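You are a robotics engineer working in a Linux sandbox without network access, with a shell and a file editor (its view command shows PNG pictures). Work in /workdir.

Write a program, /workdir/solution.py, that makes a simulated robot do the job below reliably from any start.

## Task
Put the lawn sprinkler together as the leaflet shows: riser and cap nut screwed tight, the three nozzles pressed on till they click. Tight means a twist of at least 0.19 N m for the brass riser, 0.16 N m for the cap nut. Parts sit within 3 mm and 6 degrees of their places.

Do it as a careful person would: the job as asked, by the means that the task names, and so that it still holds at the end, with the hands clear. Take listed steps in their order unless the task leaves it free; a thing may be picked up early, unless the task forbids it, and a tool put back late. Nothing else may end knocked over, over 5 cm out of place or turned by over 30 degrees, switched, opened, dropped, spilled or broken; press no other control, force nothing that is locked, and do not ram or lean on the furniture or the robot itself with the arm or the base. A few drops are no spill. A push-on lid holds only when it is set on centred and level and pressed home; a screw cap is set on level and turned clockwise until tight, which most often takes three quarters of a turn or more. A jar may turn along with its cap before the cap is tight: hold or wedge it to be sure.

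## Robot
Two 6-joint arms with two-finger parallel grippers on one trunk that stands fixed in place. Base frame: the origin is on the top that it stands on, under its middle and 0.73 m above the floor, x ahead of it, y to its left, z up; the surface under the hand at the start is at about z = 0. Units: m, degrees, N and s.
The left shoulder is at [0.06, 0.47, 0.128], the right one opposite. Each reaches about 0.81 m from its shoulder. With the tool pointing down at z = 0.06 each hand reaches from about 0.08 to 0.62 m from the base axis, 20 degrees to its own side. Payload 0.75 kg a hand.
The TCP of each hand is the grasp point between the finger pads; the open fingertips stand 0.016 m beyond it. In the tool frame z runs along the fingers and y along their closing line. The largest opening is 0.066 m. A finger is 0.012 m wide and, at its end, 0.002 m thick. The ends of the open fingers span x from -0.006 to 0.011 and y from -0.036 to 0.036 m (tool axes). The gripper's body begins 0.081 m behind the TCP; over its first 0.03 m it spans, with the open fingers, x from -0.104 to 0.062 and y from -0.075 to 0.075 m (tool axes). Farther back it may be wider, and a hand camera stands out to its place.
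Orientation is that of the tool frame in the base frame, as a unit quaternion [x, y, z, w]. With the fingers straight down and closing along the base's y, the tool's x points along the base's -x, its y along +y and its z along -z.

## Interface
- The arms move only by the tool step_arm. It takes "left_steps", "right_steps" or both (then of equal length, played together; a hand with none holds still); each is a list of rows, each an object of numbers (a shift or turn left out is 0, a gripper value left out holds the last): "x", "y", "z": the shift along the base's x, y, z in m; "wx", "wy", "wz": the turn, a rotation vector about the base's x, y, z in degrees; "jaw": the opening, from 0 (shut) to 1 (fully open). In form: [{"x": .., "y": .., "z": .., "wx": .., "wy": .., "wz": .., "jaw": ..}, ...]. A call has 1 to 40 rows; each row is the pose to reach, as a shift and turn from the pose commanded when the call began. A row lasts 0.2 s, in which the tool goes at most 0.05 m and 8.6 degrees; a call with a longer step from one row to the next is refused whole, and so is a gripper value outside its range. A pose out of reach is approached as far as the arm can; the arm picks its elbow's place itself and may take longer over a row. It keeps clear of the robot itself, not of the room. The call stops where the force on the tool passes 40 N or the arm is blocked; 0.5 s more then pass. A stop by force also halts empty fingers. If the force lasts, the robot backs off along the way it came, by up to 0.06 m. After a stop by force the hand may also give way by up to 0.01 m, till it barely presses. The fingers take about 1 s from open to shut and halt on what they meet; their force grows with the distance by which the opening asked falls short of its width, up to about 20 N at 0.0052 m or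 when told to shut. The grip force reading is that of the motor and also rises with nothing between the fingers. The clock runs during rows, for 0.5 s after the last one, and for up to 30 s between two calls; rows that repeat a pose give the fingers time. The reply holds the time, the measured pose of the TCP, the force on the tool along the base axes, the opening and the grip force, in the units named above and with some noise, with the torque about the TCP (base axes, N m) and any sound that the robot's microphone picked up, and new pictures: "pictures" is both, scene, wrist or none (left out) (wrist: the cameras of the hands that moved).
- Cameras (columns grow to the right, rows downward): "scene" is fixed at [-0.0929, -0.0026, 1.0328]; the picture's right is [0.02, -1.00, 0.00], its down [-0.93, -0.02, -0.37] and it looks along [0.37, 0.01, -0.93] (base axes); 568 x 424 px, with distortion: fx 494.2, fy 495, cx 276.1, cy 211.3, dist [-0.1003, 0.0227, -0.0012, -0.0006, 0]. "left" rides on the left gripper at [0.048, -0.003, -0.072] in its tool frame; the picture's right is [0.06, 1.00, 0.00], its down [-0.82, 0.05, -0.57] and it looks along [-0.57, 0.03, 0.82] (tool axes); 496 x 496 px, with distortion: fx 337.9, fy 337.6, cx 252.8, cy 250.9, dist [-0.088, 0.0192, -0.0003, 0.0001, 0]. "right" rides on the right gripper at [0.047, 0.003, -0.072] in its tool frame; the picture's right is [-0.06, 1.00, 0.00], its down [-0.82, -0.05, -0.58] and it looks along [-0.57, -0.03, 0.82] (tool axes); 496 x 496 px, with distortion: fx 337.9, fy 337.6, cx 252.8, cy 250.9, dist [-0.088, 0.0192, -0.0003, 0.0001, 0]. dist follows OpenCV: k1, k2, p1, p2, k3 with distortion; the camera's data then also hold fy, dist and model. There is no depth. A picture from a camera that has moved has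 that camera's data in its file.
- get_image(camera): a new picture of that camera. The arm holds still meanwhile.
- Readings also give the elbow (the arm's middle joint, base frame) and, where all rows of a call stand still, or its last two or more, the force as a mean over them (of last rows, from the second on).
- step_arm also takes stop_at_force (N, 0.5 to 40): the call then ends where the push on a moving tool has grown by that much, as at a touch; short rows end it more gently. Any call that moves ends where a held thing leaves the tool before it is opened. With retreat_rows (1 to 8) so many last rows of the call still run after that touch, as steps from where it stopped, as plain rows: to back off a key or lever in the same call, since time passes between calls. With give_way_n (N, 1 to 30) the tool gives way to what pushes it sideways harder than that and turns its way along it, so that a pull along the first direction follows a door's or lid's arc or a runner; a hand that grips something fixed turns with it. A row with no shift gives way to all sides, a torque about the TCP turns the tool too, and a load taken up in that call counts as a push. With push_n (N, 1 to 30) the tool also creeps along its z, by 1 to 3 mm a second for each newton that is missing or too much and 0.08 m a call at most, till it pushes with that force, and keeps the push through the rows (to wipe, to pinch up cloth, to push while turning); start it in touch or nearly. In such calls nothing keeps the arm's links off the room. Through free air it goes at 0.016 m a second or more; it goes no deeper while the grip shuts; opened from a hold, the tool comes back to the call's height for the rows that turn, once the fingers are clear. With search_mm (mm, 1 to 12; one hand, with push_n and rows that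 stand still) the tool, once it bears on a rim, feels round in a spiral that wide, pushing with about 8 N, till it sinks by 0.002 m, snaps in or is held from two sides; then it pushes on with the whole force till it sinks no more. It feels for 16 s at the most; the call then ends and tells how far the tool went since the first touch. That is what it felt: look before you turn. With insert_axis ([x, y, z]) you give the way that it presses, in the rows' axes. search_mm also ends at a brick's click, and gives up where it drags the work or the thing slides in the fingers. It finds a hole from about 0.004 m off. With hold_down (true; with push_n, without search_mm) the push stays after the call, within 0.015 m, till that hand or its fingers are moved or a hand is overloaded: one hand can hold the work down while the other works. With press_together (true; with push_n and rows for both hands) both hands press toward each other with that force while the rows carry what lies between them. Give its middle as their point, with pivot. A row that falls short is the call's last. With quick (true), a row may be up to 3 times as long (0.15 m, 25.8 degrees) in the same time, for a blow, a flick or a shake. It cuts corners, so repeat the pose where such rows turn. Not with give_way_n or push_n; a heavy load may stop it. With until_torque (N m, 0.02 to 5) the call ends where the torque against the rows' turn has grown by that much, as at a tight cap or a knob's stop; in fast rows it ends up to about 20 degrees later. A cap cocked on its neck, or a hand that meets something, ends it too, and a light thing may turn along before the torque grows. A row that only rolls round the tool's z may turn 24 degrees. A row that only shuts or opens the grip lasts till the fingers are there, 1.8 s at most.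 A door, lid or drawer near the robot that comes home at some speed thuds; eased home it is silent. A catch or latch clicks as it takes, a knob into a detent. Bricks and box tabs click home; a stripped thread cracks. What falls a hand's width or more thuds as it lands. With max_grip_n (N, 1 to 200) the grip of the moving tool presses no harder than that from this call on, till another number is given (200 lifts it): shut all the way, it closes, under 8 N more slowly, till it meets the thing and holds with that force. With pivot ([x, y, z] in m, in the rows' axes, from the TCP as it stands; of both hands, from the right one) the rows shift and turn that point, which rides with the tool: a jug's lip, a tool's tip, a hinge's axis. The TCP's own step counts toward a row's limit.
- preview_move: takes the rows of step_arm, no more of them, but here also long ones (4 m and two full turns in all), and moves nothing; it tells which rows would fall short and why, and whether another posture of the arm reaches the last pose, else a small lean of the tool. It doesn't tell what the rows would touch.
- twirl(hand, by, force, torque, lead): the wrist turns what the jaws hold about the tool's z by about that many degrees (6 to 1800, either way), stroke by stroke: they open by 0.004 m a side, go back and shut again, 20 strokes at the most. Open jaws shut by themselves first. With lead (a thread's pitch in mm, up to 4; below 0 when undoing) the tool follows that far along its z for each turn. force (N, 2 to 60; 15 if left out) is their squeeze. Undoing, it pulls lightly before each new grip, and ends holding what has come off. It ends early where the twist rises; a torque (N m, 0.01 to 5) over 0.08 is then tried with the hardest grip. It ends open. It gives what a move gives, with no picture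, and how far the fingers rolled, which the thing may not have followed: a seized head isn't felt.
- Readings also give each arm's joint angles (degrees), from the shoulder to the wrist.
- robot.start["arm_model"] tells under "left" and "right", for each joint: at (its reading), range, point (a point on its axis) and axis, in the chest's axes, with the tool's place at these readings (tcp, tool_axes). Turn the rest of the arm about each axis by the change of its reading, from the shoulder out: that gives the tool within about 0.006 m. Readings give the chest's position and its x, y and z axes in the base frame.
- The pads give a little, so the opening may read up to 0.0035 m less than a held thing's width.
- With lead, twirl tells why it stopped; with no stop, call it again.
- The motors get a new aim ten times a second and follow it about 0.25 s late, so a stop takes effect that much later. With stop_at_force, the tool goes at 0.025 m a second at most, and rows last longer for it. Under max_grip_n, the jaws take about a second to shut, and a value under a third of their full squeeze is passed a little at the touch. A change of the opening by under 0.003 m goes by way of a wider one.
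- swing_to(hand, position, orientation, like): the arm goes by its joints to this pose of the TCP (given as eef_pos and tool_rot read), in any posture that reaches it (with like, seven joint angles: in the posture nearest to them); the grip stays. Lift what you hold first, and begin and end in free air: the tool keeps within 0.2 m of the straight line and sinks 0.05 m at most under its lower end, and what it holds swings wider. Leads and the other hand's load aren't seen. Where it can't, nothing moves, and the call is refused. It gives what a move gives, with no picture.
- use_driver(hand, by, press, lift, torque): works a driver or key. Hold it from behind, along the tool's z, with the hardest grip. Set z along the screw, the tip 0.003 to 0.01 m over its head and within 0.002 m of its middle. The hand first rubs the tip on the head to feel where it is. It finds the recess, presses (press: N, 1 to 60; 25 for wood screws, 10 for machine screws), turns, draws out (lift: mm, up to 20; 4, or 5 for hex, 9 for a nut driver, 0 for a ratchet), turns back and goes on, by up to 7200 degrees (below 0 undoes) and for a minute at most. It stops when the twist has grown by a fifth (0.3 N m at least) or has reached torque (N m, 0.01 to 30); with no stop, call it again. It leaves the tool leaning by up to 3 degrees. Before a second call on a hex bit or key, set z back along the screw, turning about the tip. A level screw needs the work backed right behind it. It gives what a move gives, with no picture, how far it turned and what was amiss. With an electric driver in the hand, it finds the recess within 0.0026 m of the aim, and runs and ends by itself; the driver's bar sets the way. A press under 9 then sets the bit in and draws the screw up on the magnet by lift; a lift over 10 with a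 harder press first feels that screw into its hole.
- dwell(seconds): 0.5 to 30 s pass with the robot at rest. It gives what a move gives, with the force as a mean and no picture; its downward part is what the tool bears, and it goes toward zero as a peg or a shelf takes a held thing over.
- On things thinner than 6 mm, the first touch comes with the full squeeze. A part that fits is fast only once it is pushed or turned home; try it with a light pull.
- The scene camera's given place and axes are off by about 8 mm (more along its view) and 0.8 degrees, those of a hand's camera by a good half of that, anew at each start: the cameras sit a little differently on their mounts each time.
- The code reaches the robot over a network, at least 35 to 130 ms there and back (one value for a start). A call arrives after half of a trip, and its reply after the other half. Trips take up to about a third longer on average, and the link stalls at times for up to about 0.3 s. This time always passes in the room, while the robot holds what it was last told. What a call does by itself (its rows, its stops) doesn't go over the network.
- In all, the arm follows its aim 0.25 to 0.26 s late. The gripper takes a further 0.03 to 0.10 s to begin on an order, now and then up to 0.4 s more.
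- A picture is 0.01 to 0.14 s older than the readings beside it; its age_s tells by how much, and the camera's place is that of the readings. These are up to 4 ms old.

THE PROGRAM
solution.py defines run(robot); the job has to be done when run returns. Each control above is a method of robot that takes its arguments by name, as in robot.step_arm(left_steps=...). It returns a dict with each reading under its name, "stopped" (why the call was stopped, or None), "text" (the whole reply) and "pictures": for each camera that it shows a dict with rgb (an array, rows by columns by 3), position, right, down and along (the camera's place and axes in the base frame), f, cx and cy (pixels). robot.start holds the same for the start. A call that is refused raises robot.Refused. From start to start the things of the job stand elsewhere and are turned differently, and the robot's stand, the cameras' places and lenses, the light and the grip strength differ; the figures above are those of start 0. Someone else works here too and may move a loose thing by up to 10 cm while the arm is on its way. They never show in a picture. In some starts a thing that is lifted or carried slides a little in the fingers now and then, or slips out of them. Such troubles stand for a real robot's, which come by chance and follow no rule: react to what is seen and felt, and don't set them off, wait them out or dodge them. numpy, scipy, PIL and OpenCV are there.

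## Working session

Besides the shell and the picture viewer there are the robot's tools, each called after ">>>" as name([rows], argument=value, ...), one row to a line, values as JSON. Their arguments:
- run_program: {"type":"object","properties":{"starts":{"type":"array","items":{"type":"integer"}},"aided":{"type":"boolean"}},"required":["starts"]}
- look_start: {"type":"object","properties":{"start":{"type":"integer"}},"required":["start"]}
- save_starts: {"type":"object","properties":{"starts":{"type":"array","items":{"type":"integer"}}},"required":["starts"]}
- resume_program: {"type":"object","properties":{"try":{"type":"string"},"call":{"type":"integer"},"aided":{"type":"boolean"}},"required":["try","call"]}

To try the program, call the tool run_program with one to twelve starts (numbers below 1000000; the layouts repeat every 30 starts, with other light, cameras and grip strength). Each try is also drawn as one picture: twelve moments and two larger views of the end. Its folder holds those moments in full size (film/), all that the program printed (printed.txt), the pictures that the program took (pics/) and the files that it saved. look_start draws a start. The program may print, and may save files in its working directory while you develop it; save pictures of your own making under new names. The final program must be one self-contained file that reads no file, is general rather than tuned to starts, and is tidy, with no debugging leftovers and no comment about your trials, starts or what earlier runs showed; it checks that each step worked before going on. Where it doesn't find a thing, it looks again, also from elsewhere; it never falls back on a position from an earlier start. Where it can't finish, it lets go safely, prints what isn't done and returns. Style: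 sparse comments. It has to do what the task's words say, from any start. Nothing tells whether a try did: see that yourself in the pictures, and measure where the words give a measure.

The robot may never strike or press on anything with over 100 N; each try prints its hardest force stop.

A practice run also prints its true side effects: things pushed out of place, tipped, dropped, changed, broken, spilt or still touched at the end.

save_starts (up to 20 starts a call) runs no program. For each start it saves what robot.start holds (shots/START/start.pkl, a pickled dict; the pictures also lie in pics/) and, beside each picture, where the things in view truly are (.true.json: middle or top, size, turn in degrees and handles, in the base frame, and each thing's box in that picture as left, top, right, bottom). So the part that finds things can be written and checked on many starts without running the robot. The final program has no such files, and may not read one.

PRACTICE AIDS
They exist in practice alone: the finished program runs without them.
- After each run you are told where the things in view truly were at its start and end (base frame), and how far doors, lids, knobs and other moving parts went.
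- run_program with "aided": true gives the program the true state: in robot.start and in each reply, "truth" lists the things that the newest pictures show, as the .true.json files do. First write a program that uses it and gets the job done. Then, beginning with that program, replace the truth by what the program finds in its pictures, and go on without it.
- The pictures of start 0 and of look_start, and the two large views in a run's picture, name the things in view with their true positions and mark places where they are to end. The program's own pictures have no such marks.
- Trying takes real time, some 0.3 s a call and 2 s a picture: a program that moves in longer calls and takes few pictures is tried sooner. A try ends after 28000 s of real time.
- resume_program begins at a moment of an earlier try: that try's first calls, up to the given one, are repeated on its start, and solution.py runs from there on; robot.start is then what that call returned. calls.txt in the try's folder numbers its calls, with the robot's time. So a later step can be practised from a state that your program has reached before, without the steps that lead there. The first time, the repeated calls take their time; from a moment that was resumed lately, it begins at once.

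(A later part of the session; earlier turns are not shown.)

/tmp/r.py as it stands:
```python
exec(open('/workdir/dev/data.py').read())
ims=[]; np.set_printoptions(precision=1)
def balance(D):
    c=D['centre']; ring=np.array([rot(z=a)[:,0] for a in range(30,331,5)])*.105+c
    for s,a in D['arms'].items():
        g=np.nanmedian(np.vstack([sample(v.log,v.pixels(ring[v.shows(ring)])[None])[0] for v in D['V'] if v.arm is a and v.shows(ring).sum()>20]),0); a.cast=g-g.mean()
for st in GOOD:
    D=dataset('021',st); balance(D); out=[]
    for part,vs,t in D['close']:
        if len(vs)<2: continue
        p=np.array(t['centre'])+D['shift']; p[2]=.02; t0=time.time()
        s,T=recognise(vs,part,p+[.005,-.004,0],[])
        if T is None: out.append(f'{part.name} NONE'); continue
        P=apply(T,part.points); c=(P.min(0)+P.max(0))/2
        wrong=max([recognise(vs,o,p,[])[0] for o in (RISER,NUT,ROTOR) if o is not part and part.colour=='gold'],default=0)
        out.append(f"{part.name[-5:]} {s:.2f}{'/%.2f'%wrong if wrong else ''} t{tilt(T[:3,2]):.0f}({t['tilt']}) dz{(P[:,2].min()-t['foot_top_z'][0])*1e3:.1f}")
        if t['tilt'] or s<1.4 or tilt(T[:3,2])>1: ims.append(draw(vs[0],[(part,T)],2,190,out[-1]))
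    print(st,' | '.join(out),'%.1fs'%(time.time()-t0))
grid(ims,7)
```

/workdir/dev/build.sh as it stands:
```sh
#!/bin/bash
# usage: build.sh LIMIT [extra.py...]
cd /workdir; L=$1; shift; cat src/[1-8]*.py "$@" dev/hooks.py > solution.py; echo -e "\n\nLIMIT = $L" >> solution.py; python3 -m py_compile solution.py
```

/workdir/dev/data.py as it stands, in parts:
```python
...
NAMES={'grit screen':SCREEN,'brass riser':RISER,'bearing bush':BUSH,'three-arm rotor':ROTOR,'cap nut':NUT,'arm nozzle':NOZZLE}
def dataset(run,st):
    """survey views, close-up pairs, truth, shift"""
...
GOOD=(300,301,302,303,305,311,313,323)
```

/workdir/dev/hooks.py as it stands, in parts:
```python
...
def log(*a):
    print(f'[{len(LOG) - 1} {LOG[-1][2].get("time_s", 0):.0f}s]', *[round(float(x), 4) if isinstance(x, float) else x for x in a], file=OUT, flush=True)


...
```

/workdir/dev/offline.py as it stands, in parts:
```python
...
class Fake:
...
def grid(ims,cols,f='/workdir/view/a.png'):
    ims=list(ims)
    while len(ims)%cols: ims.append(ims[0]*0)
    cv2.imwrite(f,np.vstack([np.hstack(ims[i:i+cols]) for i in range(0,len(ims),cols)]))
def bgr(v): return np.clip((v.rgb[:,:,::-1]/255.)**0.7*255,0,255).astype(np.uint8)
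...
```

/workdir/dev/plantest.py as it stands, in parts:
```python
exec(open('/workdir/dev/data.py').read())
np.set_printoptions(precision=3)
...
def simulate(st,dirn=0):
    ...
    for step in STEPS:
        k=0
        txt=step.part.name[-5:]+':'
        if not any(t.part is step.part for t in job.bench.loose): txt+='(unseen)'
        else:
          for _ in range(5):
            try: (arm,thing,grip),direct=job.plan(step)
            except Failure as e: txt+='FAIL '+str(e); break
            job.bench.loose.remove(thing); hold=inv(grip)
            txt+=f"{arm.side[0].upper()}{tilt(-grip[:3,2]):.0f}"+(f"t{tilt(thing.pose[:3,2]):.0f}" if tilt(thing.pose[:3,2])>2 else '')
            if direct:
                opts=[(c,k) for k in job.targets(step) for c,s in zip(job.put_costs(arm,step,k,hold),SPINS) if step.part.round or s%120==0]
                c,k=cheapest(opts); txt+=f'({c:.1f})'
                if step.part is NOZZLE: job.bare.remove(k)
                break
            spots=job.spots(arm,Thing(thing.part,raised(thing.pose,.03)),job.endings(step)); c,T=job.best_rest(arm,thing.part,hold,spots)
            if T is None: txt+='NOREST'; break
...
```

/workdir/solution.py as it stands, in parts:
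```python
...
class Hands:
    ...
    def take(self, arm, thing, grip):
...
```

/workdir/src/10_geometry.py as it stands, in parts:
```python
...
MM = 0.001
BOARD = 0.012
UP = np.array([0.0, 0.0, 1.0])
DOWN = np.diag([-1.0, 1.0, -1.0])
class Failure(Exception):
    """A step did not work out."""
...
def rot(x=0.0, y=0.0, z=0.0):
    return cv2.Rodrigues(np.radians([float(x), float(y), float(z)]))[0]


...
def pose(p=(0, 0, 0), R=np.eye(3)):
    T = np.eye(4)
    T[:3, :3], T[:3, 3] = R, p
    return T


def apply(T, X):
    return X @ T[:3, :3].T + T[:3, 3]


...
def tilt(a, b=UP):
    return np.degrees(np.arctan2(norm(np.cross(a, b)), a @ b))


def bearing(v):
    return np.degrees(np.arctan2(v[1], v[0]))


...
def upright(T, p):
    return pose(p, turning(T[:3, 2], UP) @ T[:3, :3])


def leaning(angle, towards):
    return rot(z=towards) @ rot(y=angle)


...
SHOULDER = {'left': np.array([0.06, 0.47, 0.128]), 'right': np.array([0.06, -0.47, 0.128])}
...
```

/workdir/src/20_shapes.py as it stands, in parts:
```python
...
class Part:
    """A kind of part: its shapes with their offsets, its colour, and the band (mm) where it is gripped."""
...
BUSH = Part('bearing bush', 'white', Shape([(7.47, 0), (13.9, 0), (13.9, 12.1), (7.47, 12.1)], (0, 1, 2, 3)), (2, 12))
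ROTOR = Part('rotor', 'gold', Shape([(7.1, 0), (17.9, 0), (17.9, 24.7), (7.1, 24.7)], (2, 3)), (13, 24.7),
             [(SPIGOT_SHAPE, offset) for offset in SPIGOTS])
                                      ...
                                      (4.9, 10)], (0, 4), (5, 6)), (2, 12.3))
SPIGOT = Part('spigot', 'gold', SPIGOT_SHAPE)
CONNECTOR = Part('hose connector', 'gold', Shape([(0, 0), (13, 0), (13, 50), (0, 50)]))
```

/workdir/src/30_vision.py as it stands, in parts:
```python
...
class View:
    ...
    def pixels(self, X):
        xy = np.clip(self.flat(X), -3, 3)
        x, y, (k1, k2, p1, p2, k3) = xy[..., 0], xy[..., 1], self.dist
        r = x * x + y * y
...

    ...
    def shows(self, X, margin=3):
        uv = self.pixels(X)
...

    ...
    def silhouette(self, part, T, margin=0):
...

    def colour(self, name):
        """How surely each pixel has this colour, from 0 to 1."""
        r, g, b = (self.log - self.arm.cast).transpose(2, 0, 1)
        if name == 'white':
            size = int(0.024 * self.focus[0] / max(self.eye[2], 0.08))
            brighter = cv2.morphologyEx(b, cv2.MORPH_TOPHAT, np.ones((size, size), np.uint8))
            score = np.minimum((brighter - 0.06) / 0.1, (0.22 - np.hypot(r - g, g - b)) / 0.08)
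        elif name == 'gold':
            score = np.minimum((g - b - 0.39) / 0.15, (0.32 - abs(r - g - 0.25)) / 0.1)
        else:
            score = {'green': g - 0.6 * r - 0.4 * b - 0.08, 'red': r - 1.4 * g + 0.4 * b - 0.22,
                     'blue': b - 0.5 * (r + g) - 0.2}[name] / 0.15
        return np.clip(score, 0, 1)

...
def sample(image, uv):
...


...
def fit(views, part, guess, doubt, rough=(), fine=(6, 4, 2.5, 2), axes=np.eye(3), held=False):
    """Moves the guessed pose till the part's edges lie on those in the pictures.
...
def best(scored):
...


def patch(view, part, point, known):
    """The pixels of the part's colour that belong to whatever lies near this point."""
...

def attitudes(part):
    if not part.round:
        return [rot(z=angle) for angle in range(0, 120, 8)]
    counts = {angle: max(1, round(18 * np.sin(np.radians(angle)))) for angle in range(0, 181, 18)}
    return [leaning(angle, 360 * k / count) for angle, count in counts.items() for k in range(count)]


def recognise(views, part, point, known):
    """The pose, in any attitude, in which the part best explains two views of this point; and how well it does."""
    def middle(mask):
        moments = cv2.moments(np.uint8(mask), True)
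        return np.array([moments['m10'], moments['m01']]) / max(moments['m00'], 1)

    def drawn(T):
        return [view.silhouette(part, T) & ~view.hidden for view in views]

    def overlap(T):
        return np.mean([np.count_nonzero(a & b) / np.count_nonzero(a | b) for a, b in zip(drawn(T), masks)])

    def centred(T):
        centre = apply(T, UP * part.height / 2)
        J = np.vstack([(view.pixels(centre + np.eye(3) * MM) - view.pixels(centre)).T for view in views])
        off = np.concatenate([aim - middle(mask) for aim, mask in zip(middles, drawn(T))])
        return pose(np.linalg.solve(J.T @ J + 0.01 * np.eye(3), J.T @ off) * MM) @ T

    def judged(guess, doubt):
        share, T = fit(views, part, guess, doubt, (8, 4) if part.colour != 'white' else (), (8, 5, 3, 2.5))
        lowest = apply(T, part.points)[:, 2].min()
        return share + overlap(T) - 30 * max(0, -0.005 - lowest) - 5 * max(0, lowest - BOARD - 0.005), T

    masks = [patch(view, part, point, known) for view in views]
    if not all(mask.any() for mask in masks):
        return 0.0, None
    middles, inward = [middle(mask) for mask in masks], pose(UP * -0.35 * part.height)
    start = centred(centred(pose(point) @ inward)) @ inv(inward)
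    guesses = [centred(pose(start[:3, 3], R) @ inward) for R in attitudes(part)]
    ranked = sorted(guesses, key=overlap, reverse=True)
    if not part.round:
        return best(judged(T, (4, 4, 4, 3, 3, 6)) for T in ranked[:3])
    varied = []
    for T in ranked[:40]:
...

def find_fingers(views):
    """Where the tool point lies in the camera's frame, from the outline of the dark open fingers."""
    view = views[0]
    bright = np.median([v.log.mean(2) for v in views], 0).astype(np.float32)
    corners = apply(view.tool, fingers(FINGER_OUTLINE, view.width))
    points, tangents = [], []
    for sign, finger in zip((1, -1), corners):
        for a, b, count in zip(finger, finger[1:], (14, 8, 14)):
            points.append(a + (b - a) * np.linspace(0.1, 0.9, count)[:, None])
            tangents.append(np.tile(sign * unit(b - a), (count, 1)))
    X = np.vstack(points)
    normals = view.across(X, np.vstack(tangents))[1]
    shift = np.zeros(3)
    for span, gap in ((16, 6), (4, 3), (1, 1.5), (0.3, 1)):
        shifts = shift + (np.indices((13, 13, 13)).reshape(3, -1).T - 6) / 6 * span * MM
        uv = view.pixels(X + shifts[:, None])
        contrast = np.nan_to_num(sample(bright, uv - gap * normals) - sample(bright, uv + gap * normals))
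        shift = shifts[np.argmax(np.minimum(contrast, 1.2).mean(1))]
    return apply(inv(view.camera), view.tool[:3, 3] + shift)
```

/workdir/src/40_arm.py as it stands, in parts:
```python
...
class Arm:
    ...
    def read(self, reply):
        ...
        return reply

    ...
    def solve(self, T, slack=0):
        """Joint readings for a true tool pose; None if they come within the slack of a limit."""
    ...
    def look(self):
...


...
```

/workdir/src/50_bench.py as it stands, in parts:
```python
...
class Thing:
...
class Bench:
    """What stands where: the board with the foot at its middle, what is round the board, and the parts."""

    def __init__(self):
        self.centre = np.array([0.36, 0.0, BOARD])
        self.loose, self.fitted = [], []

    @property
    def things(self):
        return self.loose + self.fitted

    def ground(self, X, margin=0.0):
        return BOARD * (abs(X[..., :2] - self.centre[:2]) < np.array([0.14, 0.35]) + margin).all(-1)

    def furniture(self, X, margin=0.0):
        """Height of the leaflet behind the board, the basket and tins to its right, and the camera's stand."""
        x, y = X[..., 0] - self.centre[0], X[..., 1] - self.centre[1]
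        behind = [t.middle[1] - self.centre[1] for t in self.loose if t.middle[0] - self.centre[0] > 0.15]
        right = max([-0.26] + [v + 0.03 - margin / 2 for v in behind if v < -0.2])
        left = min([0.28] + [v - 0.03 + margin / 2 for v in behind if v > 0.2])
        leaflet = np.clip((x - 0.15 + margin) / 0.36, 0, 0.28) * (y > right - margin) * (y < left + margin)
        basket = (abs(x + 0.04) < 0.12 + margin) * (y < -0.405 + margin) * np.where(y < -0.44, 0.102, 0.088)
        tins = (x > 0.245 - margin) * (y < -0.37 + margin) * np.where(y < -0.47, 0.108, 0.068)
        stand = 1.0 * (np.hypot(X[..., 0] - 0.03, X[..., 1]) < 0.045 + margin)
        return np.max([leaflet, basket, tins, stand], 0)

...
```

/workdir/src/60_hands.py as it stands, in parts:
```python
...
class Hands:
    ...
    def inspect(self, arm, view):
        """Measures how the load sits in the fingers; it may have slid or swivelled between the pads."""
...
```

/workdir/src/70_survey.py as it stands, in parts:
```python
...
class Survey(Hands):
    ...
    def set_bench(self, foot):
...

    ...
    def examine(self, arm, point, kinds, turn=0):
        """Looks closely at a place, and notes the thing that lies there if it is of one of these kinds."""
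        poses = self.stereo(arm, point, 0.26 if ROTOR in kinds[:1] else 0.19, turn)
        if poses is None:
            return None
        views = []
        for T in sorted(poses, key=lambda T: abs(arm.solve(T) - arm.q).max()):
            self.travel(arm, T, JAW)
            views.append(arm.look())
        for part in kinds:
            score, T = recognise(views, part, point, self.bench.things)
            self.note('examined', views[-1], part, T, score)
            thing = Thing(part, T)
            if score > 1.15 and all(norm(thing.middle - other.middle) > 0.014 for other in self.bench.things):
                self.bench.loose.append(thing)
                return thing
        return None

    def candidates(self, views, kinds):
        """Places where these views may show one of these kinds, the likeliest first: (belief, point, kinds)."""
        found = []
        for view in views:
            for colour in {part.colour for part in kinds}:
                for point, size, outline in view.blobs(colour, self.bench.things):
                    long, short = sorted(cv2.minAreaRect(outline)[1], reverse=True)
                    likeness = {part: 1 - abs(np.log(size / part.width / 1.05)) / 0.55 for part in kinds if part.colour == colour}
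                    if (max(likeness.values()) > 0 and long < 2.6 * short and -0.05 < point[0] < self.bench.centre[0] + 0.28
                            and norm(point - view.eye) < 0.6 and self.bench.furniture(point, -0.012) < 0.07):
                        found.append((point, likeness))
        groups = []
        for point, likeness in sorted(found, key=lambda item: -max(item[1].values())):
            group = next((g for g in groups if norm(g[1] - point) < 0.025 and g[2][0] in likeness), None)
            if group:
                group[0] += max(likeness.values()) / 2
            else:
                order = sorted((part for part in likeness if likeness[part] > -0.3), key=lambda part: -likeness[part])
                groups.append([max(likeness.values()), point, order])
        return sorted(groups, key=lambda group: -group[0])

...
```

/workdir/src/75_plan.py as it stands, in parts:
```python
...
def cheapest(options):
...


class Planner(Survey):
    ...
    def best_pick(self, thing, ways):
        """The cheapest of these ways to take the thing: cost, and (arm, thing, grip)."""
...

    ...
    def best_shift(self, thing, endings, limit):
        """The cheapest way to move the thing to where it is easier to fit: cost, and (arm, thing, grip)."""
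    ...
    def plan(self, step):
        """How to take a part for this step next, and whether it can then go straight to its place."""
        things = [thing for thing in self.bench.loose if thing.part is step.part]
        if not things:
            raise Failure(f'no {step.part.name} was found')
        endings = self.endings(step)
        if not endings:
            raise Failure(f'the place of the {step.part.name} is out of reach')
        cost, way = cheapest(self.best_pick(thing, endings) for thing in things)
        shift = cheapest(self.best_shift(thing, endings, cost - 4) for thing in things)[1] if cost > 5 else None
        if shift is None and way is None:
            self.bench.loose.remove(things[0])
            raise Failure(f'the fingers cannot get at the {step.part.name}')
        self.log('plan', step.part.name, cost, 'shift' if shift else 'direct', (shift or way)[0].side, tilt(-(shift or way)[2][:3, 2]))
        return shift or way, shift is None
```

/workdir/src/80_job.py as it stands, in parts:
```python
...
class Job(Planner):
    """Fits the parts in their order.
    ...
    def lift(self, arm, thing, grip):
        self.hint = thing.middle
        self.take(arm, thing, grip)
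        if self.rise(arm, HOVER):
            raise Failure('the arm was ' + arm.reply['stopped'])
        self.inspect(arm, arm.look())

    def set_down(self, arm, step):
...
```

```bash
cd /workdir; python3 - <<'E'
p='/workdir/src/50_bench.py'; s=open(p).read()
s=s.replace('''    """What stands where: the board with the foot at its middle, what is round the board, and the parts."""
''','''    """What stands where: the board with the foot at its middle, what is round the board, and the parts.

    squeeze: by how much the berth given to the furniture is cut, to get at a part that lies close to it.
    """
''')
s=s.replace("        self.loose, self.fitted = [], []\n","        self.loose, self.fitted, self.squeeze = [], [], 0.0\n")
s=s.replace("x, y = X[..., 0] - self.centre[0], X[..., 1] - self.centre[1]\n","x, y, margin = X[..., 0] - self.centre[0], X[..., 1] - self.centre[1], margin - self.squeeze\n")
old=s[s.index("        behind = [t.middle"):s.index("        basket = (abs")]
s=s.replace(old,"        leaflet = np.clip((x - 0.15 + margin) / 0.36, 0, 0.28) * (abs(y - 0.01) < 0.26 + 2 * margin)\n")
open(p,'w').write(s)
p='/workdir/src/75_plan.py'; s=open(p).read()
old=s[s.index("        cost, way = cheapest(self.best_pick(thing, endings)"):]
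new='''        for self.bench.squeeze in np.arange(0, 0.04, 0.005):
            cost, way = cheapest(self.best_pick(thing, endings) for thing in things)
            shift = cheapest(self.best_shift(thing, endings, cost - 4) for thing in things)[1] if cost > 5 else None
            if shift or way:
                self.log('plan', step.part.name, cost, 'shift' if shift else 'direct', (shift or way)[0].side, tilt(-(shift or way)[2][:3, 2]), 'squeeze', self.bench.squeeze)
                return shift or way, shift is None
        self.bench.loose.remove(things[0])
        raise Failure(f'the fingers cannot get at the {step.part.name}')


'''
s=s.replace(old,new); open(p,'w').write(s)
p='/workdir/dev/plantest.py'; s=open(p).read()
s=s.replace("job.bench.loose.remove(thing); hold=inv(grip)","job.bench.loose.remove(thing); hold=inv(grip); txt+=f'~{job.bench.squeeze*1e3:.0f}'*bool(job.bench.squeeze); job.bench.squeeze=0")
open(p,'w').write(s)
E
export OMP_NUM_THREADS=1; (timeout 550 python3 dev/plantest.py 16 18 19 9 17 2 28 20 20:45 20:90 20:180 > /tmp/p0.txt 2>&1 &); timeout 550 python3 dev/plantest.py 1 1:45 1:90 1:180 1:270 11 11:180 > /tmp/p1.txt 2>&1; sleep 30; cat /tmp/p0.txt /tmp/p1.txt | sed 's/ozzle:[LR][0-9]*([0-9.]*)//g; s/ rotor:L[0-9]*(0..)//' | cut -c1-330
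cat > /tmp/b.py <<'E'
exec(open('/workdir/dev/data.py').read())
def balance(D):
    c=D['centre']; ring=np.array([rot(z=a)[:,0] for a in range(30,331,5)])*.105+c
    for s,a in D['arms'].items():
        g=np.nanmedian(np.vstack([sample(v.log,v.pixels(ring[v.shows(ring)])[None])[0] for v in D['V'] if v.arm is a and v.shows(ring).sum()>20]),0); a.cast=g-g.mean()
ims=[]
for st in GOOD:
    D=dataset('021',st); balance(D)
    for part,vs,t in D['close']:
        if part is BUSH:
            p=np.array(t['centre'])+D['shift']
            for v in vs:
                c=v.pixels(p); a=cv2.getRectSubPix(bgr(v),(130,130),tuple(c)); m=cv2.getRectSubPix(np.uint8(v.colour('white')*255),(130,130),tuple(c))
                ims.append(cv2.resize(np.hstack([a,cv2.cvtColor(m,cv2.COLOR_GRAY2BGR)]),None,fx=1.5,fy=1.5)); cv2.putText(ims[-1],str(st),(3,13),0,.5,(0,255,255))
grid(ims,4)
E
python3 /tmp/b.py
```

```text
16 y-0.07 creen:R0(0.0) riser:~5R30(2.1)  bush:R20(0.0) p nut:R0(0.0)    3s
18 y-0.07 creen:R0(0.0) riser:R0(2.0)  bush:R30(0.0) p nut:R0(0.0)    3s
19 y0.08 creen:R0>[0.19,0.01 tool0 left0]L0(0.0) riser:L10t15(2.0)  bush:L10(0.0) p nut:R30(0.0)  ozzle:R0>[0.17,-0.02 tool0 left0]L0(2.0) ozzle:~15R20>[0.17,-0.02 tool20 left0]L0(2.7) 14s
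9 y0.13 creen:L0(0.0) riser:L10(2.0)  bush:R10>[0.15,-0.08 tool10 left0]L0(0.0) p nut:R30>[0.17,0.07 tool30 left0]L0(0.0)    10s
17 y-0.02 creen:R0(0.0) riser:R0(2.0)  bush:R0(1.0) p nut:R0(1.0)    4s
2 y-0.02 creen:R0(0.0) riser:R0t21(2.0)  bush:R0(1.0) p nut:R10(0.0)    2s
28 y0.03 creen:R10(0.0) riser:L0(2.0)  bush:R20(0.0) p nut:R20(0.0)    4s
20 y0.13 creen:R20>[0.15,0.07 tool20 left0]L0(0.0) riser:L10(2.0)  bush:R0>[0.15,0.07 tool0 left0]L0(0.0) p nut:L0(0.0)   ozzle:~20R110t112>[0.16,-0.02 tool10 left100]L60t112>[0.15,0.10 tool45 left15]L0(2.0) 20s
20 y0.13 creen:R20>[0.15,0.07 tool20 left0]L0(0.0) riser:L10(2.0)  bush:R0>[0.15,0.07 tool0 left0]L0(0.0) p nut:L0(0.0)   ozzle:R60t112>[0.15,-0.05 tool45 left15]L0(2.0) 10s
20 y0.13 creen:R20>[0.15,0.07 tool20 left0]L0(0.0) riser:L10(2.0)  bush:R0>[0.15,0.07 tool0 left0]L0(0.0) p nut:L0(0.0)   ozzle:R60t112>[0.15,-0.05 tool45 left15]L0(2.0) 12s
1 y0.03 creen:L0(0.0) riser:R10(2.0)  bush:L0(0.3) p nut:R20(0.0)   ozzle:~5R120t90>[0.45,-0.24 tool20 left100]R60t112>[0.17,-0.02 tool45 left15]L10(2.7) 14s
1 y0.03 creen:L0(0.0) riser:R10(2.0)  bush:L0(0.3) p nut:R20(0.0)   ozzle:~20R120t90>[0.45,-0.24 tool20 left100]R60t112>[0.17,-0.02 tool45 left15]L10(2.7) 13s
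1 y0.03 creen:L0(0.0) riser:R10(2.0)  bush:L0(0.3) p nut:R20(0.0)   ozzle:~20R60t90>[0.17,-0.02 tool45 left15]L10(2.7) 8s
1 y0.03 creen:L0(0.0) riser:R10(2.0)  bush:L0(0.3) p nut:R20(0.0)   ozzle:~10R40t90>[0.17,-0.02 tool40 left0]L10(2.7) 7s
1 y0.03 creen:L0(0.0) riser:R10(2.0)  bush:L0(0.3) p nut:R20(0.0)   ozzle:~15R120t90>[0.45,-0.24 tool20 left100]R60t112>[0.17,-0.02 tool45 left15]L10(2.7) 14s
11 y-0.02 creen:R0(0.0) riser:R0(2.0)  bush:R0(1.0) p nut:R0(1.0)   ozzle:R70t112>[0.41,-0.26 tool50 left20]R20(2.0) 7s
11 y-0.02 creen:R0(0.0) riser:R0(2.0)  bush:R0(1.0) p nut:R0(1.0)   ozzle:R110t112>[0.41,-0.33 tool10 left100]R60t112>[0.39,-0.29 tool50 left10]R20(2.0) 12s
```

View /workdir/view/a.png

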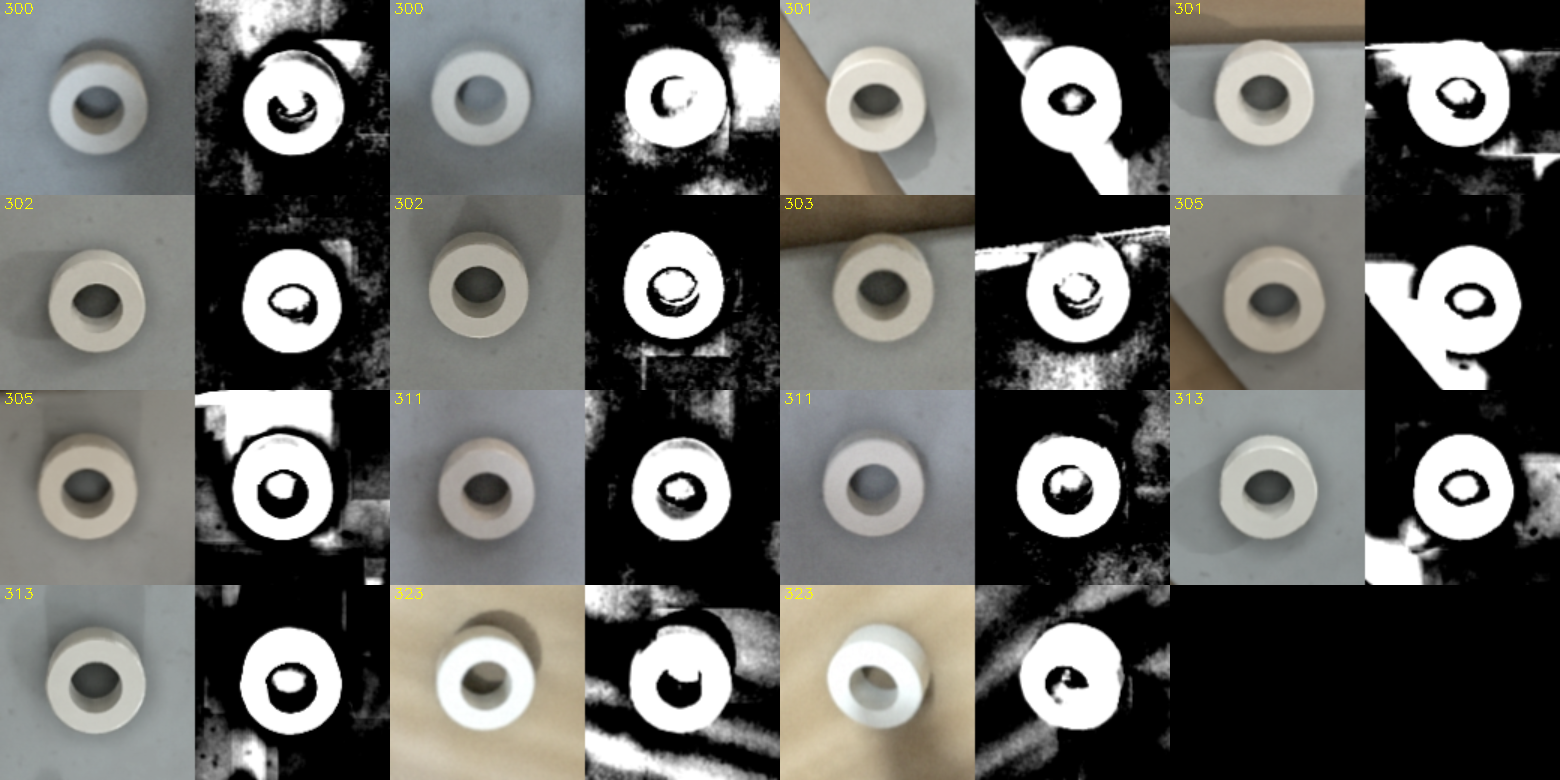

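```bash
cd /workdir; python3 - <<'E'
p='/workdir/src/30_vision.py'; s=open(p).read()
old=s[s.index("            size = int(0.024"):s.index("        elif name == 'gold':")]
new='''            size = int(0.008 * self.focus[0] / max(self.eye[2], 0.08)) * 2 + 1
            light = (g + b) / 2
            brighter = cv2.morphologyEx(light, cv2.MORPH_TOPHAT, cv2.getStructuringElement(cv2.MORPH_ELLIPSE, (size, size)))
            nearby = cv2.dilate(cv2.medianBlur(brighter, 5), np.ones((size, size), np.uint8))
            score = np.minimum((brighter - np.maximum(0.07, 0.35 * nearby - 0.04)) / 0.08, (0.24 - np.hypot(r - g, g - b)) / 0.08)
'''
s=s.replace(old,new); open(p,'w').write(s)
E
python3 /tmp/b.py; cp view/a.png view/b.png; python3 /tmp/r.py
```

```text
300 p nut 1.53/0.55 t0(0) dz-3.2 | riser 1.53/0.57 t20(20) dz0.9 | ozzle 1.70 t0(0) dz-1.0 | ozzle 1.71 t0(0) dz0.4 |  bush 1.68 t0(0) dz-0.7 | creen 1.67 t0(0) dz0.6 | rotor 1.59/1.01 t0(0) dz0.6 1.1s
301 p nut 1.48/0.60 t4(0) dz-1.6 | ozzle 1.73 t0(0) dz0.9 | ozzle 1.58 t89(90) dz5.2 | ozzle 1.70 t0(0) dz0.5 | riser 1.58/0.64 t0(0) dz-0.6 |  bush 1.68 t0(0) dz-0.7 | creen 1.82 t0(0) dz-0.1 | rotor 1.62/1.12 t0(0) dz-0.6 1.1s
302 creen 1.81 t0(0) dz-0.5 | ozzle 1.85 t0(0) dz-1.5 |  bush 1.79 t0(0) dz-0.7 | ozzle 1.76 t0(0) dz-0.6 | riser 1.60/0.57 t21(21) dz1.1 | rotor 1.67/1.07 t0(0) dz-0.5 1.2s
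303 p nut 1.47/0.77 t0(0) dz-1.6 | ozzle 1.69 t0(0) dz-0.1 | ozzle 1.73 t0(0) dz-0.3 | ozzle 1.65 t0(0) dz-0.3 | rotor 1.62/1.08 t1(0) dz-0.0 1.2s
305  bush 1.59 t0(0) dz-0.5 | ozzle 1.67 t0(0) dz0.0 | ozzle 1.73 t0(0) dz-0.3 | riser 1.67/0.61 t0(0) dz0.6 | p nut 1.52/0.49 t0(0) dz-1.4 | creen 1.85 t0(0) dz-0.5 | rotor 0.76/1.15 t1(0) dz-0.9 1.1s
311 riser 1.71/0.71 t0(0) dz-3.3 |  bush 1.68 t0(0) dz-1.4 | creen 1.70 t0(0) dz-0.1 | ozzle 1.73 t0(0) dz0.9 | rotor 1.63/1.01 t1(0) dz-1.1 1.2s
313  bush 1.74 t0(0) dz-0.8 | p nut 1.56/0.64 t4(0) dz-2.4 | ozzle 1.78 t0(0) dz-0.1 | ozzle 1.75 t0(0) dz-0.1 | creen 1.81 t0(0) dz-0.3 | riser 1.65/0.60 t110(111) dz21.0 | rotor 1.64/1.09 t1(0) dz-1.3 1.1s
323 ozzle 1.79 t0(0) dz2.2 | ozzle 1.71 t0(0) dz0.7 | riser 1.70/0.68 t0(0) dz0.0 |  bush 1.39 t0(0) dz-2.1 | ozzle 1.81 t111(112) dz5.6 | creen 1.70 t0(0) dz-0.7 | rotor 1.62/1.08 t0(0) dz-0.4 1.1s
```

View /workdir/view/b.png

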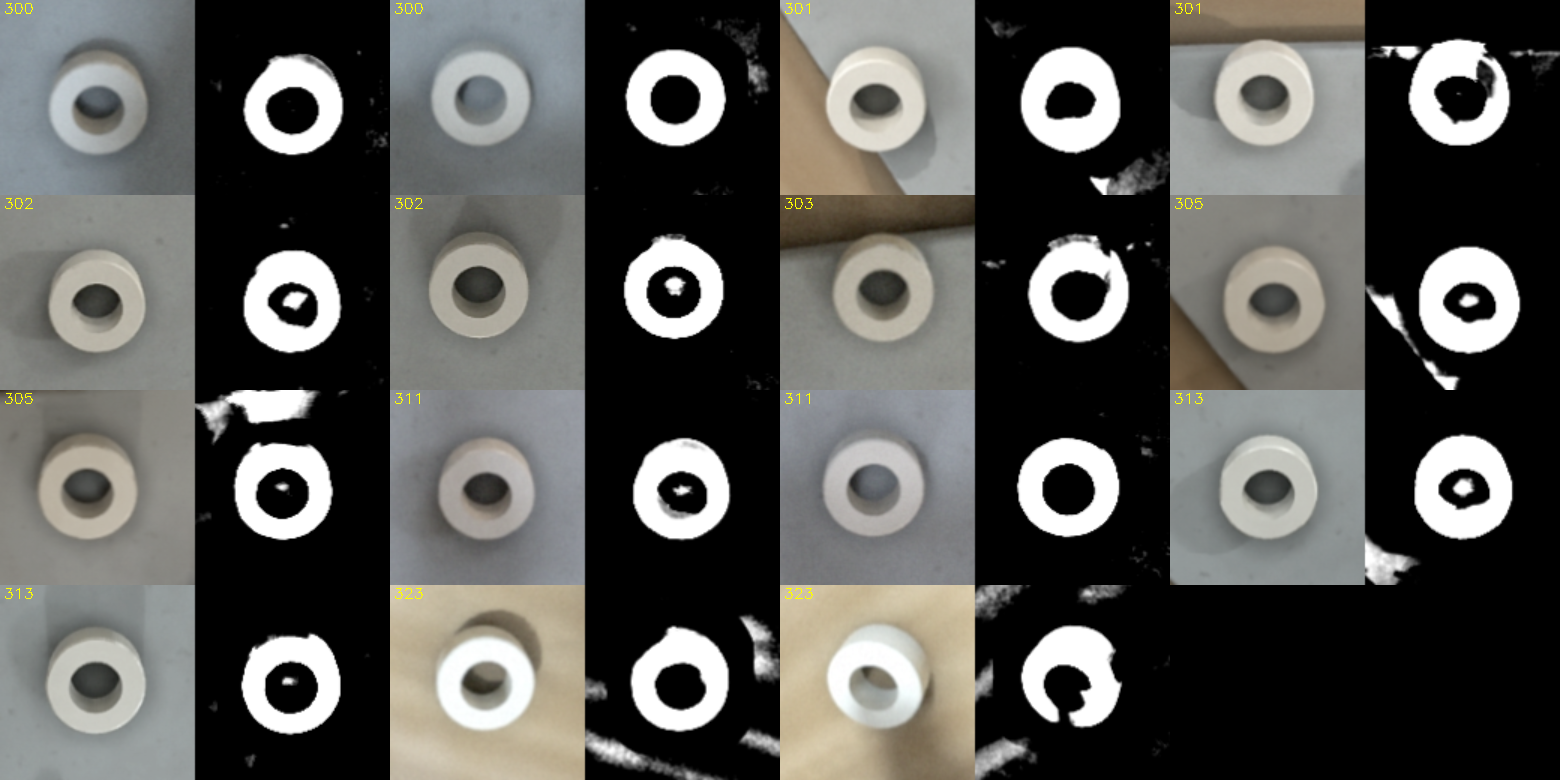

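```bash
cd /workdir; cat >> dev/data.py <<'E'
def balance(D):
    c=D['centre']; ring=np.array([rot(z=a)[:,0] for a in range(30,331,5)])*.105+c
    for s,a in D['arms'].items():
        g=np.nanmedian(np.vstack([sample(v.log,v.pixels(ring[v.shows(ring)])[None])[0] for v in D['V'] if v.arm is a and v.shows(ring).sum()>20]),0); a.cast=g-g.mean()
E
cat > /tmp/c.py <<'E'
exec(open('/workdir/dev/data.py').read())
np.set_printoptions(precision=3)
ims=[]
for st in GOOD:
    D=dataset('021',st); balance(D)
    job=Job(Fake(D['L'][0][2])); job.set_bench(D['centre'])
    truth={}
    for v in D['V']:
        for t in v.truth:
            if t['name'] in NAMES: truth[t['name'],tuple(np.round(np.array(t['centre'][:2])*70))]=t
    for side in SHOULDER:
        V=[v for v in D['V'] if v.arm.side==side][-4:]; t0=time.time()
        C=job.candidates(V,set(NAMES.values())); out=[]; hit=set()
        for b,p,kinds in C:
            k=min(truth,key=lambda k:norm(np.array(truth[k]['centre'][:2])+D['shift'][:2]-p[:2])); d=norm(np.array(truth[k]['centre'][:2])+D['shift'][:2]-p[:2])
            ok=d<(.035 if 'rotor' not in k[0] else .1) and NAMES[k[0]].colour==kinds[0].colour
            if ok and NAMES[k[0]] in kinds: hit.add(k)
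            out.append((f"{k[0][-5:]}" if ok else f"FALSE({p[0]:.2f},{p[1]:.2f})")+f":{b:.1f}"+''.join(q.name[-3] for q in kinds))
        miss=[(k[0][-5:],t['centre'][:2]) for k,t in truth.items() if k not in hit and (t['centre'][1]>0)==(side=='left')]
        print(st,side[0],' '.join(out),'MISS' if miss else '',miss or '','%.1fs'%(time.time()-t0))
    if st==305:
        for part,vs,t in D['close']:
            if part is ROTOR:
                p=np.array(t['centre'])+D['shift']
                for v in vs: ims+= [bgr(v),cv2.cvtColor(np.uint8(v.colour('gold')*127+patch(v,ROTOR,p,[])*127),cv2.COLOR_GRAY2BGR)]
grid(ims,4)
E
python3 /tmp/c.py
```

```text
300 l rotor:1.3tns riser:0.9stn creen:0.9e ozzle:0.6z ozzle:0.6z  bush:0.6u FALSE(0.53,0.19):0.6u rotor:0.3nt rotor:0.3nt rotor:0.1nt   0.1s
300 r  bush:1.7u creen:1.5e riser:1.4stn ozzle:1.3z p nut:1.3nts ozzle:1.2z ozzle:0.9z FALSE(0.51,-0.09):0.8u rotor:0.2nt   0.1s
301 l creen:1.7e  bush:1.5u rotor:1.3tns riser:0.9stn rotor:0.7nt ozzle:0.7z FALSE(-0.03,-0.02):0.6u ozzle:0.5z ozzle:0.5z FALSE(0.28,-0.28):0.5u rotor:0.2nt rotor:0.2nt   0.1s
301 r ozzle:2.0z ozzle:1.5z riser:1.5stn p nut:1.2nts ozzle:1.0z  bush:1.0u FALSE(0.52,-0.10):0.8u FALSE(0.24,0.28):0.7u   0.1s
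302 l rotor:1.6tns  bush:0.9u riser:0.9stn creen:0.7e rotor:0.7nt ozzle:0.5z FALSE(0.23,0.12):0.4u rotor:0.3nt rotor:0.3nt   0.1s
302 r riser:1.6stn ozzle:1.6z ozzle:1.6z  bush:1.4u ozzle:1.1z p nut:1.0nts creen:0.9e FALSE(0.52,-0.15):0.9u rotor:0.8nts FALSE(0.22,0.24):0.7u FALSE(0.23,0.11):0.7u FALSE(0.64,-0.43):0.7u FALSE(0.47,-0.03):0.6u FALSE(0.54,-0.21):0.4u rotor:0.0n rotor:0.0n   0.1s
303 l ozzle:1.4z rotor:1.2tns FALSE(-0.04,-0.01):0.9u p nut:0.7nt ozzle:0.6z ozzle:0.6z rotor:0.5nt rotor:0.4nt rotor:0.2nt   0.1s
303 r p nut:1.6nts ozzle:1.6z ozzle:1.2z ozzle:1.1z  bush:1.0u creen:1.0e riser:1.0stn FALSE(0.65,-0.39):0.9e FALSE(0.52,-0.08):0.9u FALSE(0.64,-0.39):0.5u   0.1s
305 l creen:1.4e ozzle:1.0z riser:0.9stn rotor:0.9tns FALSE(-0.02,0.02):0.8u p nut:0.7nts ozzle:0.6z rotor:0.4nt rotor:0.4nt rotor:0.3nt FALSE(0.52,0.18):0.2u   0.1s
305 r ozzle:1.5z p nut:1.5nts riser:1.5stn  bush:1.4u ozzle:1.1z FALSE(0.52,-0.11):0.8u creen:0.8e FALSE(0.65,-0.38):0.6u ozzle:0.5z   0.1s
311 l rotor:1.6tns  bush:0.7u creen:0.6e ozzle:0.6z rotor:0.4nt rotor:0.2nt rotor:0.1nt   0.1s
311 r  bush:1.9u creen:1.4e ozzle:1.1z riser:0.9stn ozzle:0.9z ozzle:0.9z p nut:0.9nts FALSE(0.23,0.27):0.9u FALSE(0.52,-0.17):0.8u rotor:0.2nt rotor:0.0n   0.1s
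313 l rotor:1.8nts riser:1.0stn creen:0.8e rotor:0.8nt FALSE(0.52,-0.07):0.6u rotor:0.6nt FALSE(0.63,0.23):0.4u rotor:0.3nt FALSE(0.35,0.08):0.2u   0.1s
313 r ozzle:1.6z creen:1.4e p nut:1.3nts ozzle:1.2z  bush:1.0u riser:1.0stn FALSE(0.51,-0.09):0.8u rotor:0.7nts ozzle:0.7z FALSE(0.48,-0.04):0.6u FALSE(0.64,-0.44):0.5u FALSE(0.16,-0.03):0.5z rotor:0.2nt rotor:0.1nt   0.1s
323 l rotor:1.7tns creen:1.4e riser:1.0stn  bush:0.8u ozzle:0.6z ozzle:0.6z FALSE(0.24,-0.20):0.6u rotor:0.4nt rotor:0.4nt rotor:0.4nt FALSE(0.29,-0.21):0.3u   0.1s
323 r riser:1.9stn ozzle:1.7z creen:1.6e ozzle:1.5z  bush:1.0u ozzle:1.0z riser:0.9nts rotor:0.7nts FALSE(0.65,-0.39):0.5u p nut:0.4nt FALSE(0.53,0.08):0.1u   0.1s
```

View /workdir/view/a.png

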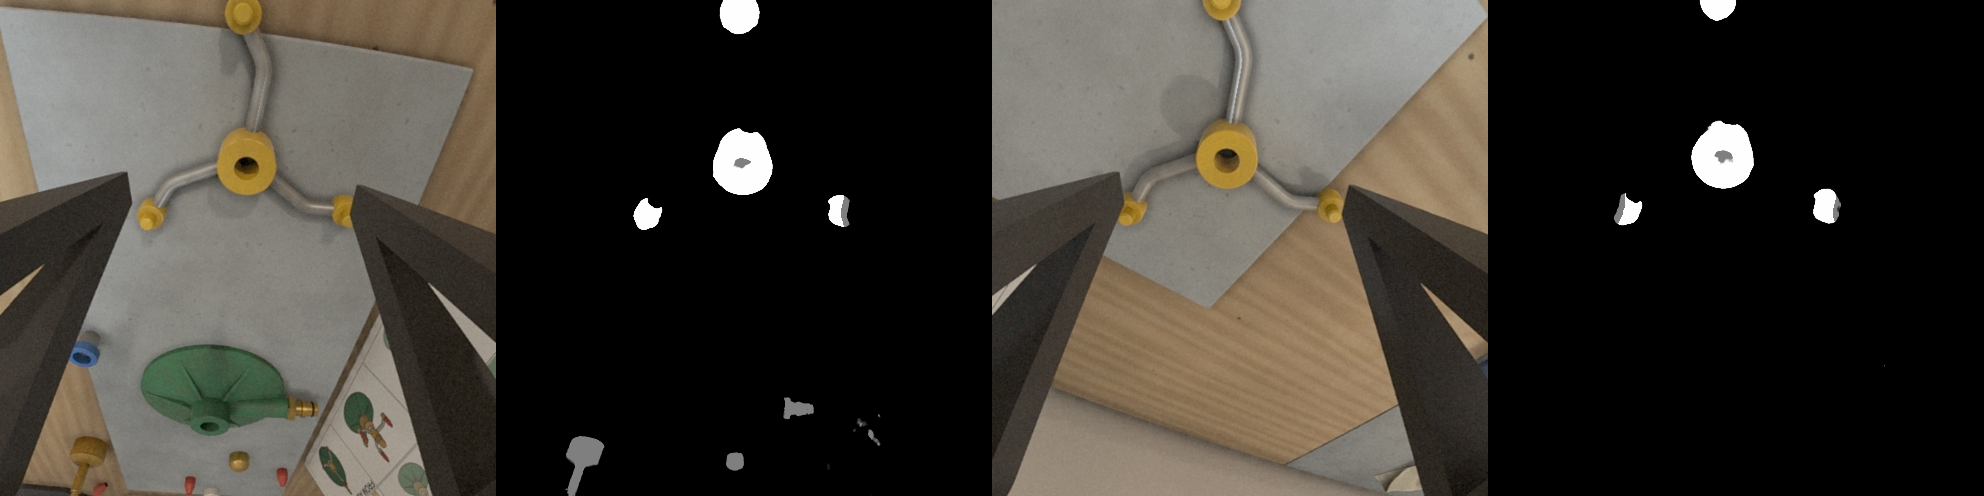

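```bash
cd /workdir; python3 - <<'E'
p='/workdir/src/30_vision.py'; s=open(p).read()
old=s[s.index("def attitudes(part):"):s.index("def find_fingers(")]
new='''def attitudes(part):
    if not part.round:
        tilts = [np.eye(3)] + [rot(*rot(z=angle)[:, 0] * 12) for angle in range(0, 360, 60)]
        return [R @ rot(z=angle) for R in tilts for angle in range(0, 120, 6)]
    counts = {angle: max(1, round(18 * np.sin(np.radians(angle)))) for angle in range(0, 181, 18)}
    return [leaning(angle, 360 * k / count) for angle, count in counts.items() for k in range(count)]


def recognise(views, part, point, known):
    """How well the part can explain two views of this point, in any attitude; and its pose."""
    def middle(mask):
        moments = cv2.moments(np.uint8(mask), True)
        return np.array([moments['m10'], moments['m01']]) / max(moments['m00'], 1)

    def drawn(what, T):
        return [view.silhouette(what, T) & ~view.hidden for view in views]

    def overlap(T):
        return np.mean([np.count_nonzero(a & b) / np.count_nonzero(a | b) for a, b in zip(drawn(part, T), masks)])

    def centred(T):
        centre = apply(T, UP * part.height / 2)
        J = np.vstack([(view.pixels(centre + np.eye(3) * MM) - view.pixels(centre)).T for view in views])
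        off = np.concatenate([aim - middle(mask) for aim, mask in zip(middles, drawn(body, T))])
        return pose(np.linalg.solve(J.T @ J + 0.01 * np.eye(3), J.T @ off) * MM) @ T

    def judged(guess, doubt):
        share, T = fit(views, part, guess, doubt, (8, 4) if part.colour != 'white' else (), (8, 5, 3, 2.5))
        lowest = apply(T, part.points)[:, 2].min()
        return share + overlap(T) - 30 * max(0, -0.005 - lowest) - 5 * max(0, lowest - BOARD - 0.005), T

    body, inward = part if part.round else HUB, pose(UP * -0.35 * part.height)
    masks = [patch(view, part, point, known) for view in views]
    if not all(mask.any() for mask in masks):
        return 0.0, None
    middles = [middle(patch(view, body, point, known)) for view in views]
    start = centred(centred(pose(point) @ inward))
    guesses = [start @ inv(inward) @ pose(R=R) @ inward for R in attitudes(part)]
    ranked, varied = sorted(map(centred, guesses) if part.round else guesses, key=overlap, reverse=True), []
    for T in ranked[:40]:
        if all(tilt(T[:3, 2], other[:3, 2]) > (30 if part.round else 5) for other in varied):
            varied.append(T)
    score, T = best(judged(T, (4, 4, 4, 12, 12, 12)) for T in varied[:7] + [start, guesses[-1]] * part.round)
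    if part is BUSH and T[2, 2] < 0:
        T = T @ pose(UP * part.height, DOWN)
    level = BOARD * (start[2, 3] > BOARD / 2)
    standing, S = best(judged(upright(T, [*p[:2], level]), (4, 4, 0.5, 0.2, 0.2, 3)) for p in (start[:3, 3], T[:3, 3]))
    if standing > score - (0.25 if tilt(T[:3, 2]) < 8 else 0.08):
        score, T = max(score, standing), S
    return score, pose(T[:3, 3], leaning(tilt(T[:3, 2]), bearing(T[:3, 2]))) if part.round else T


'''
s=s.replace(old,new); open(p,'w').write(s)
p='/workdir/src/20_shapes.py'; s=open(p).read()
s=s.replace("SPIGOT = Part('spigot'","HUB = Part('hub', 'gold', ROTOR.shape)\nSPIGOT = Part('spigot'"); open(p,'w').write(s)
p='/workdir/src/70_survey.py'; s=open(p).read()
old=s[s.index("        for part in kinds:\n            score, T = recognise"):s.index("    def candidates(")]
new='''        score, T, part = best((*recognise(views, part, point, self.bench.things), part) for part in kinds)
        self.note('examined', views[-1], part, T, score)
        thing = Thing(part, T)
        if score > 1.22 and all(norm(thing.middle - other.middle) > 0.014 for other in self.bench.things):
            self.bench.loose.append(thing)

'''
s=s.replace(old,new).replace("""        if poses is None:
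            return None
        views = []""","""        if poses is None:
            return
        views = []"""); open(p,'w').write(s)
p='/workdir/src/80_job.py'; s=open(p).read()
s=s.replace("""            raise Failure('the arm was ' + arm.reply['stopped'])
        self.inspect(arm, arm.look())
""","""            raise Failure('the arm was ' + arm.reply['stopped'])
        self.inspect(arm, arm.look())
""")
open(p,'w').write(s)
E
python3 /tmp/r.py; grep -n "squeeze" src/*.py
```

```text
300 p nut 1.58/0.65 t4(0) dz-4.1 | riser 1.61/0.65 t20(20) dz0.9 | ozzle 1.69 t0(0) dz-0.5 | ozzle 1.73 t0(0) dz0.2 |  bush 1.69 t0(0) dz-0.5 | creen 1.66 t0(0) dz0.4 | rotor 1.59/1.08 t0(0) dz0.5 1.4s
301 p nut 1.57/0.65 t0(0) dz-0.3 | ozzle 1.75 t0(0) dz0.5 | ozzle 1.66 t89(90) dz5.2 | ozzle 1.70 t0(0) dz0.3 | riser 1.61/0.68 t0(0) dz-0.4 |  bush 1.69 t0(0) dz-0.6 | creen 1.83 t0(0) dz-0.0 | rotor 1.64/1.20 t0(0) dz-0.3 1.3s
302 creen 1.82 t0(0) dz-0.4 | ozzle 1.86 t0(0) dz-1.0 |  bush 1.80 t0(0) dz-0.5 | ozzle 1.78 t0(0) dz-0.3 | riser 1.68/0.67 t21(21) dz1.1 | rotor 1.67/1.15 t0(0) dz-0.1 1.3s
303 p nut 1.50/0.69 t0(0) dz-0.8 | ozzle 1.71 t0(0) dz-0.0 | ozzle 1.75 t0(0) dz-0.2 | ozzle 1.65 t0(0) dz-0.1 | rotor 1.63/1.16 t0(0) dz0.2 1.3s
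305  bush 1.59 t0(0) dz-0.4 | ozzle 1.71 t0(0) dz-0.0 | ozzle 1.77 t0(0) dz-0.2 | riser 1.67/0.60 t0(0) dz0.2 | p nut 1.52/0.54 t0(0) dz-1.1 | creen 1.85 t0(0) dz-0.3 | rotor 1.61/1.23 t0(0) dz0.0 1.3s
311 riser 1.72/0.75 t0(0) dz-1.1 |  bush 1.69 t0(0) dz-1.1 | creen 1.70 t0(0) dz-0.1 | ozzle 1.72 t0(0) dz0.6 | rotor 1.63/1.09 t0(0) dz-0.0 1.3s
313  bush 1.74 t0(0) dz-0.6 | p nut 1.63/0.67 t0(0) dz-1.0 | ozzle 1.78 t0(0) dz-0.1 | ozzle 1.75 t0(0) dz-0.1 | creen 1.84 t0(0) dz-0.2 | riser 1.73/0.59 t110(111) dz21.0 | rotor 1.65/1.17 t0(0) dz-0.4 1.3s
323 ozzle 1.80 t1(0) dz1.8 | ozzle 1.75 t0(0) dz0.3 | riser 1.70/0.73 t0(0) dz-0.0 |  bush 1.41 t0(0) dz-1.1 | ozzle 1.89 t111(112) dz5.6 | creen 1.74 t0(0) dz-0.5 | rotor 1.63/1.16 t0(0) dz-0.1 1.4s
src/50_bench.py:37:    squeeze: by how much the berth given to the furniture is cut, to get at a part that lies close to it.
src/50_bench.py:42:        self.loose, self.fitted, self.squeeze = [], [], 0.0
src/50_bench.py:53:        x, y, margin = X[..., 0] - self.centre[0], X[..., 1] - self.centre[1], margin - self.squeeze
src/75_plan.py:144:        for self.bench.squeeze in np.arange(0, 0.04, 0.005):
src/75_plan.py:148:                self.log('plan', step.part.name, cost, 'shift' if shift else 'direct', (shift or way)[0].side, tilt(-(shift or way)[2][:3, 2]), 'squeeze', self.bench.squeeze)
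```

```bash
cd /workdir; python3 - <<'E'
p='/workdir/src/70_survey.py'; s=open(p).read()
s=s.replace("score > 1.22 and","score > 1.27 and"); open(p,'w').write(s)
p='/workdir/src/80_job.py'; s=open(p).read()
s=s.replace("""        self.take(arm, thing, grip)
        if self.rise""","""        try:
            self.take(arm, thing, grip)
        finally:
            self.bench.squeeze = 0.0
        if self.rise"""); open(p,'w').write(s)
p='/workdir/src/75_plan.py'; s=open(p).read()
s=s.replace("""        self.bench.loose.remove(things[0])
""","""        self.bench.squeeze = 0.0
        self.bench.loose.remove(things[0])
"""); open(p,'w').write(s)
E
dev/build.sh 1500; python3 -m pyflakes solution.py 2>&1 | head
```

```text
python3.13: No module named pyflakes
```

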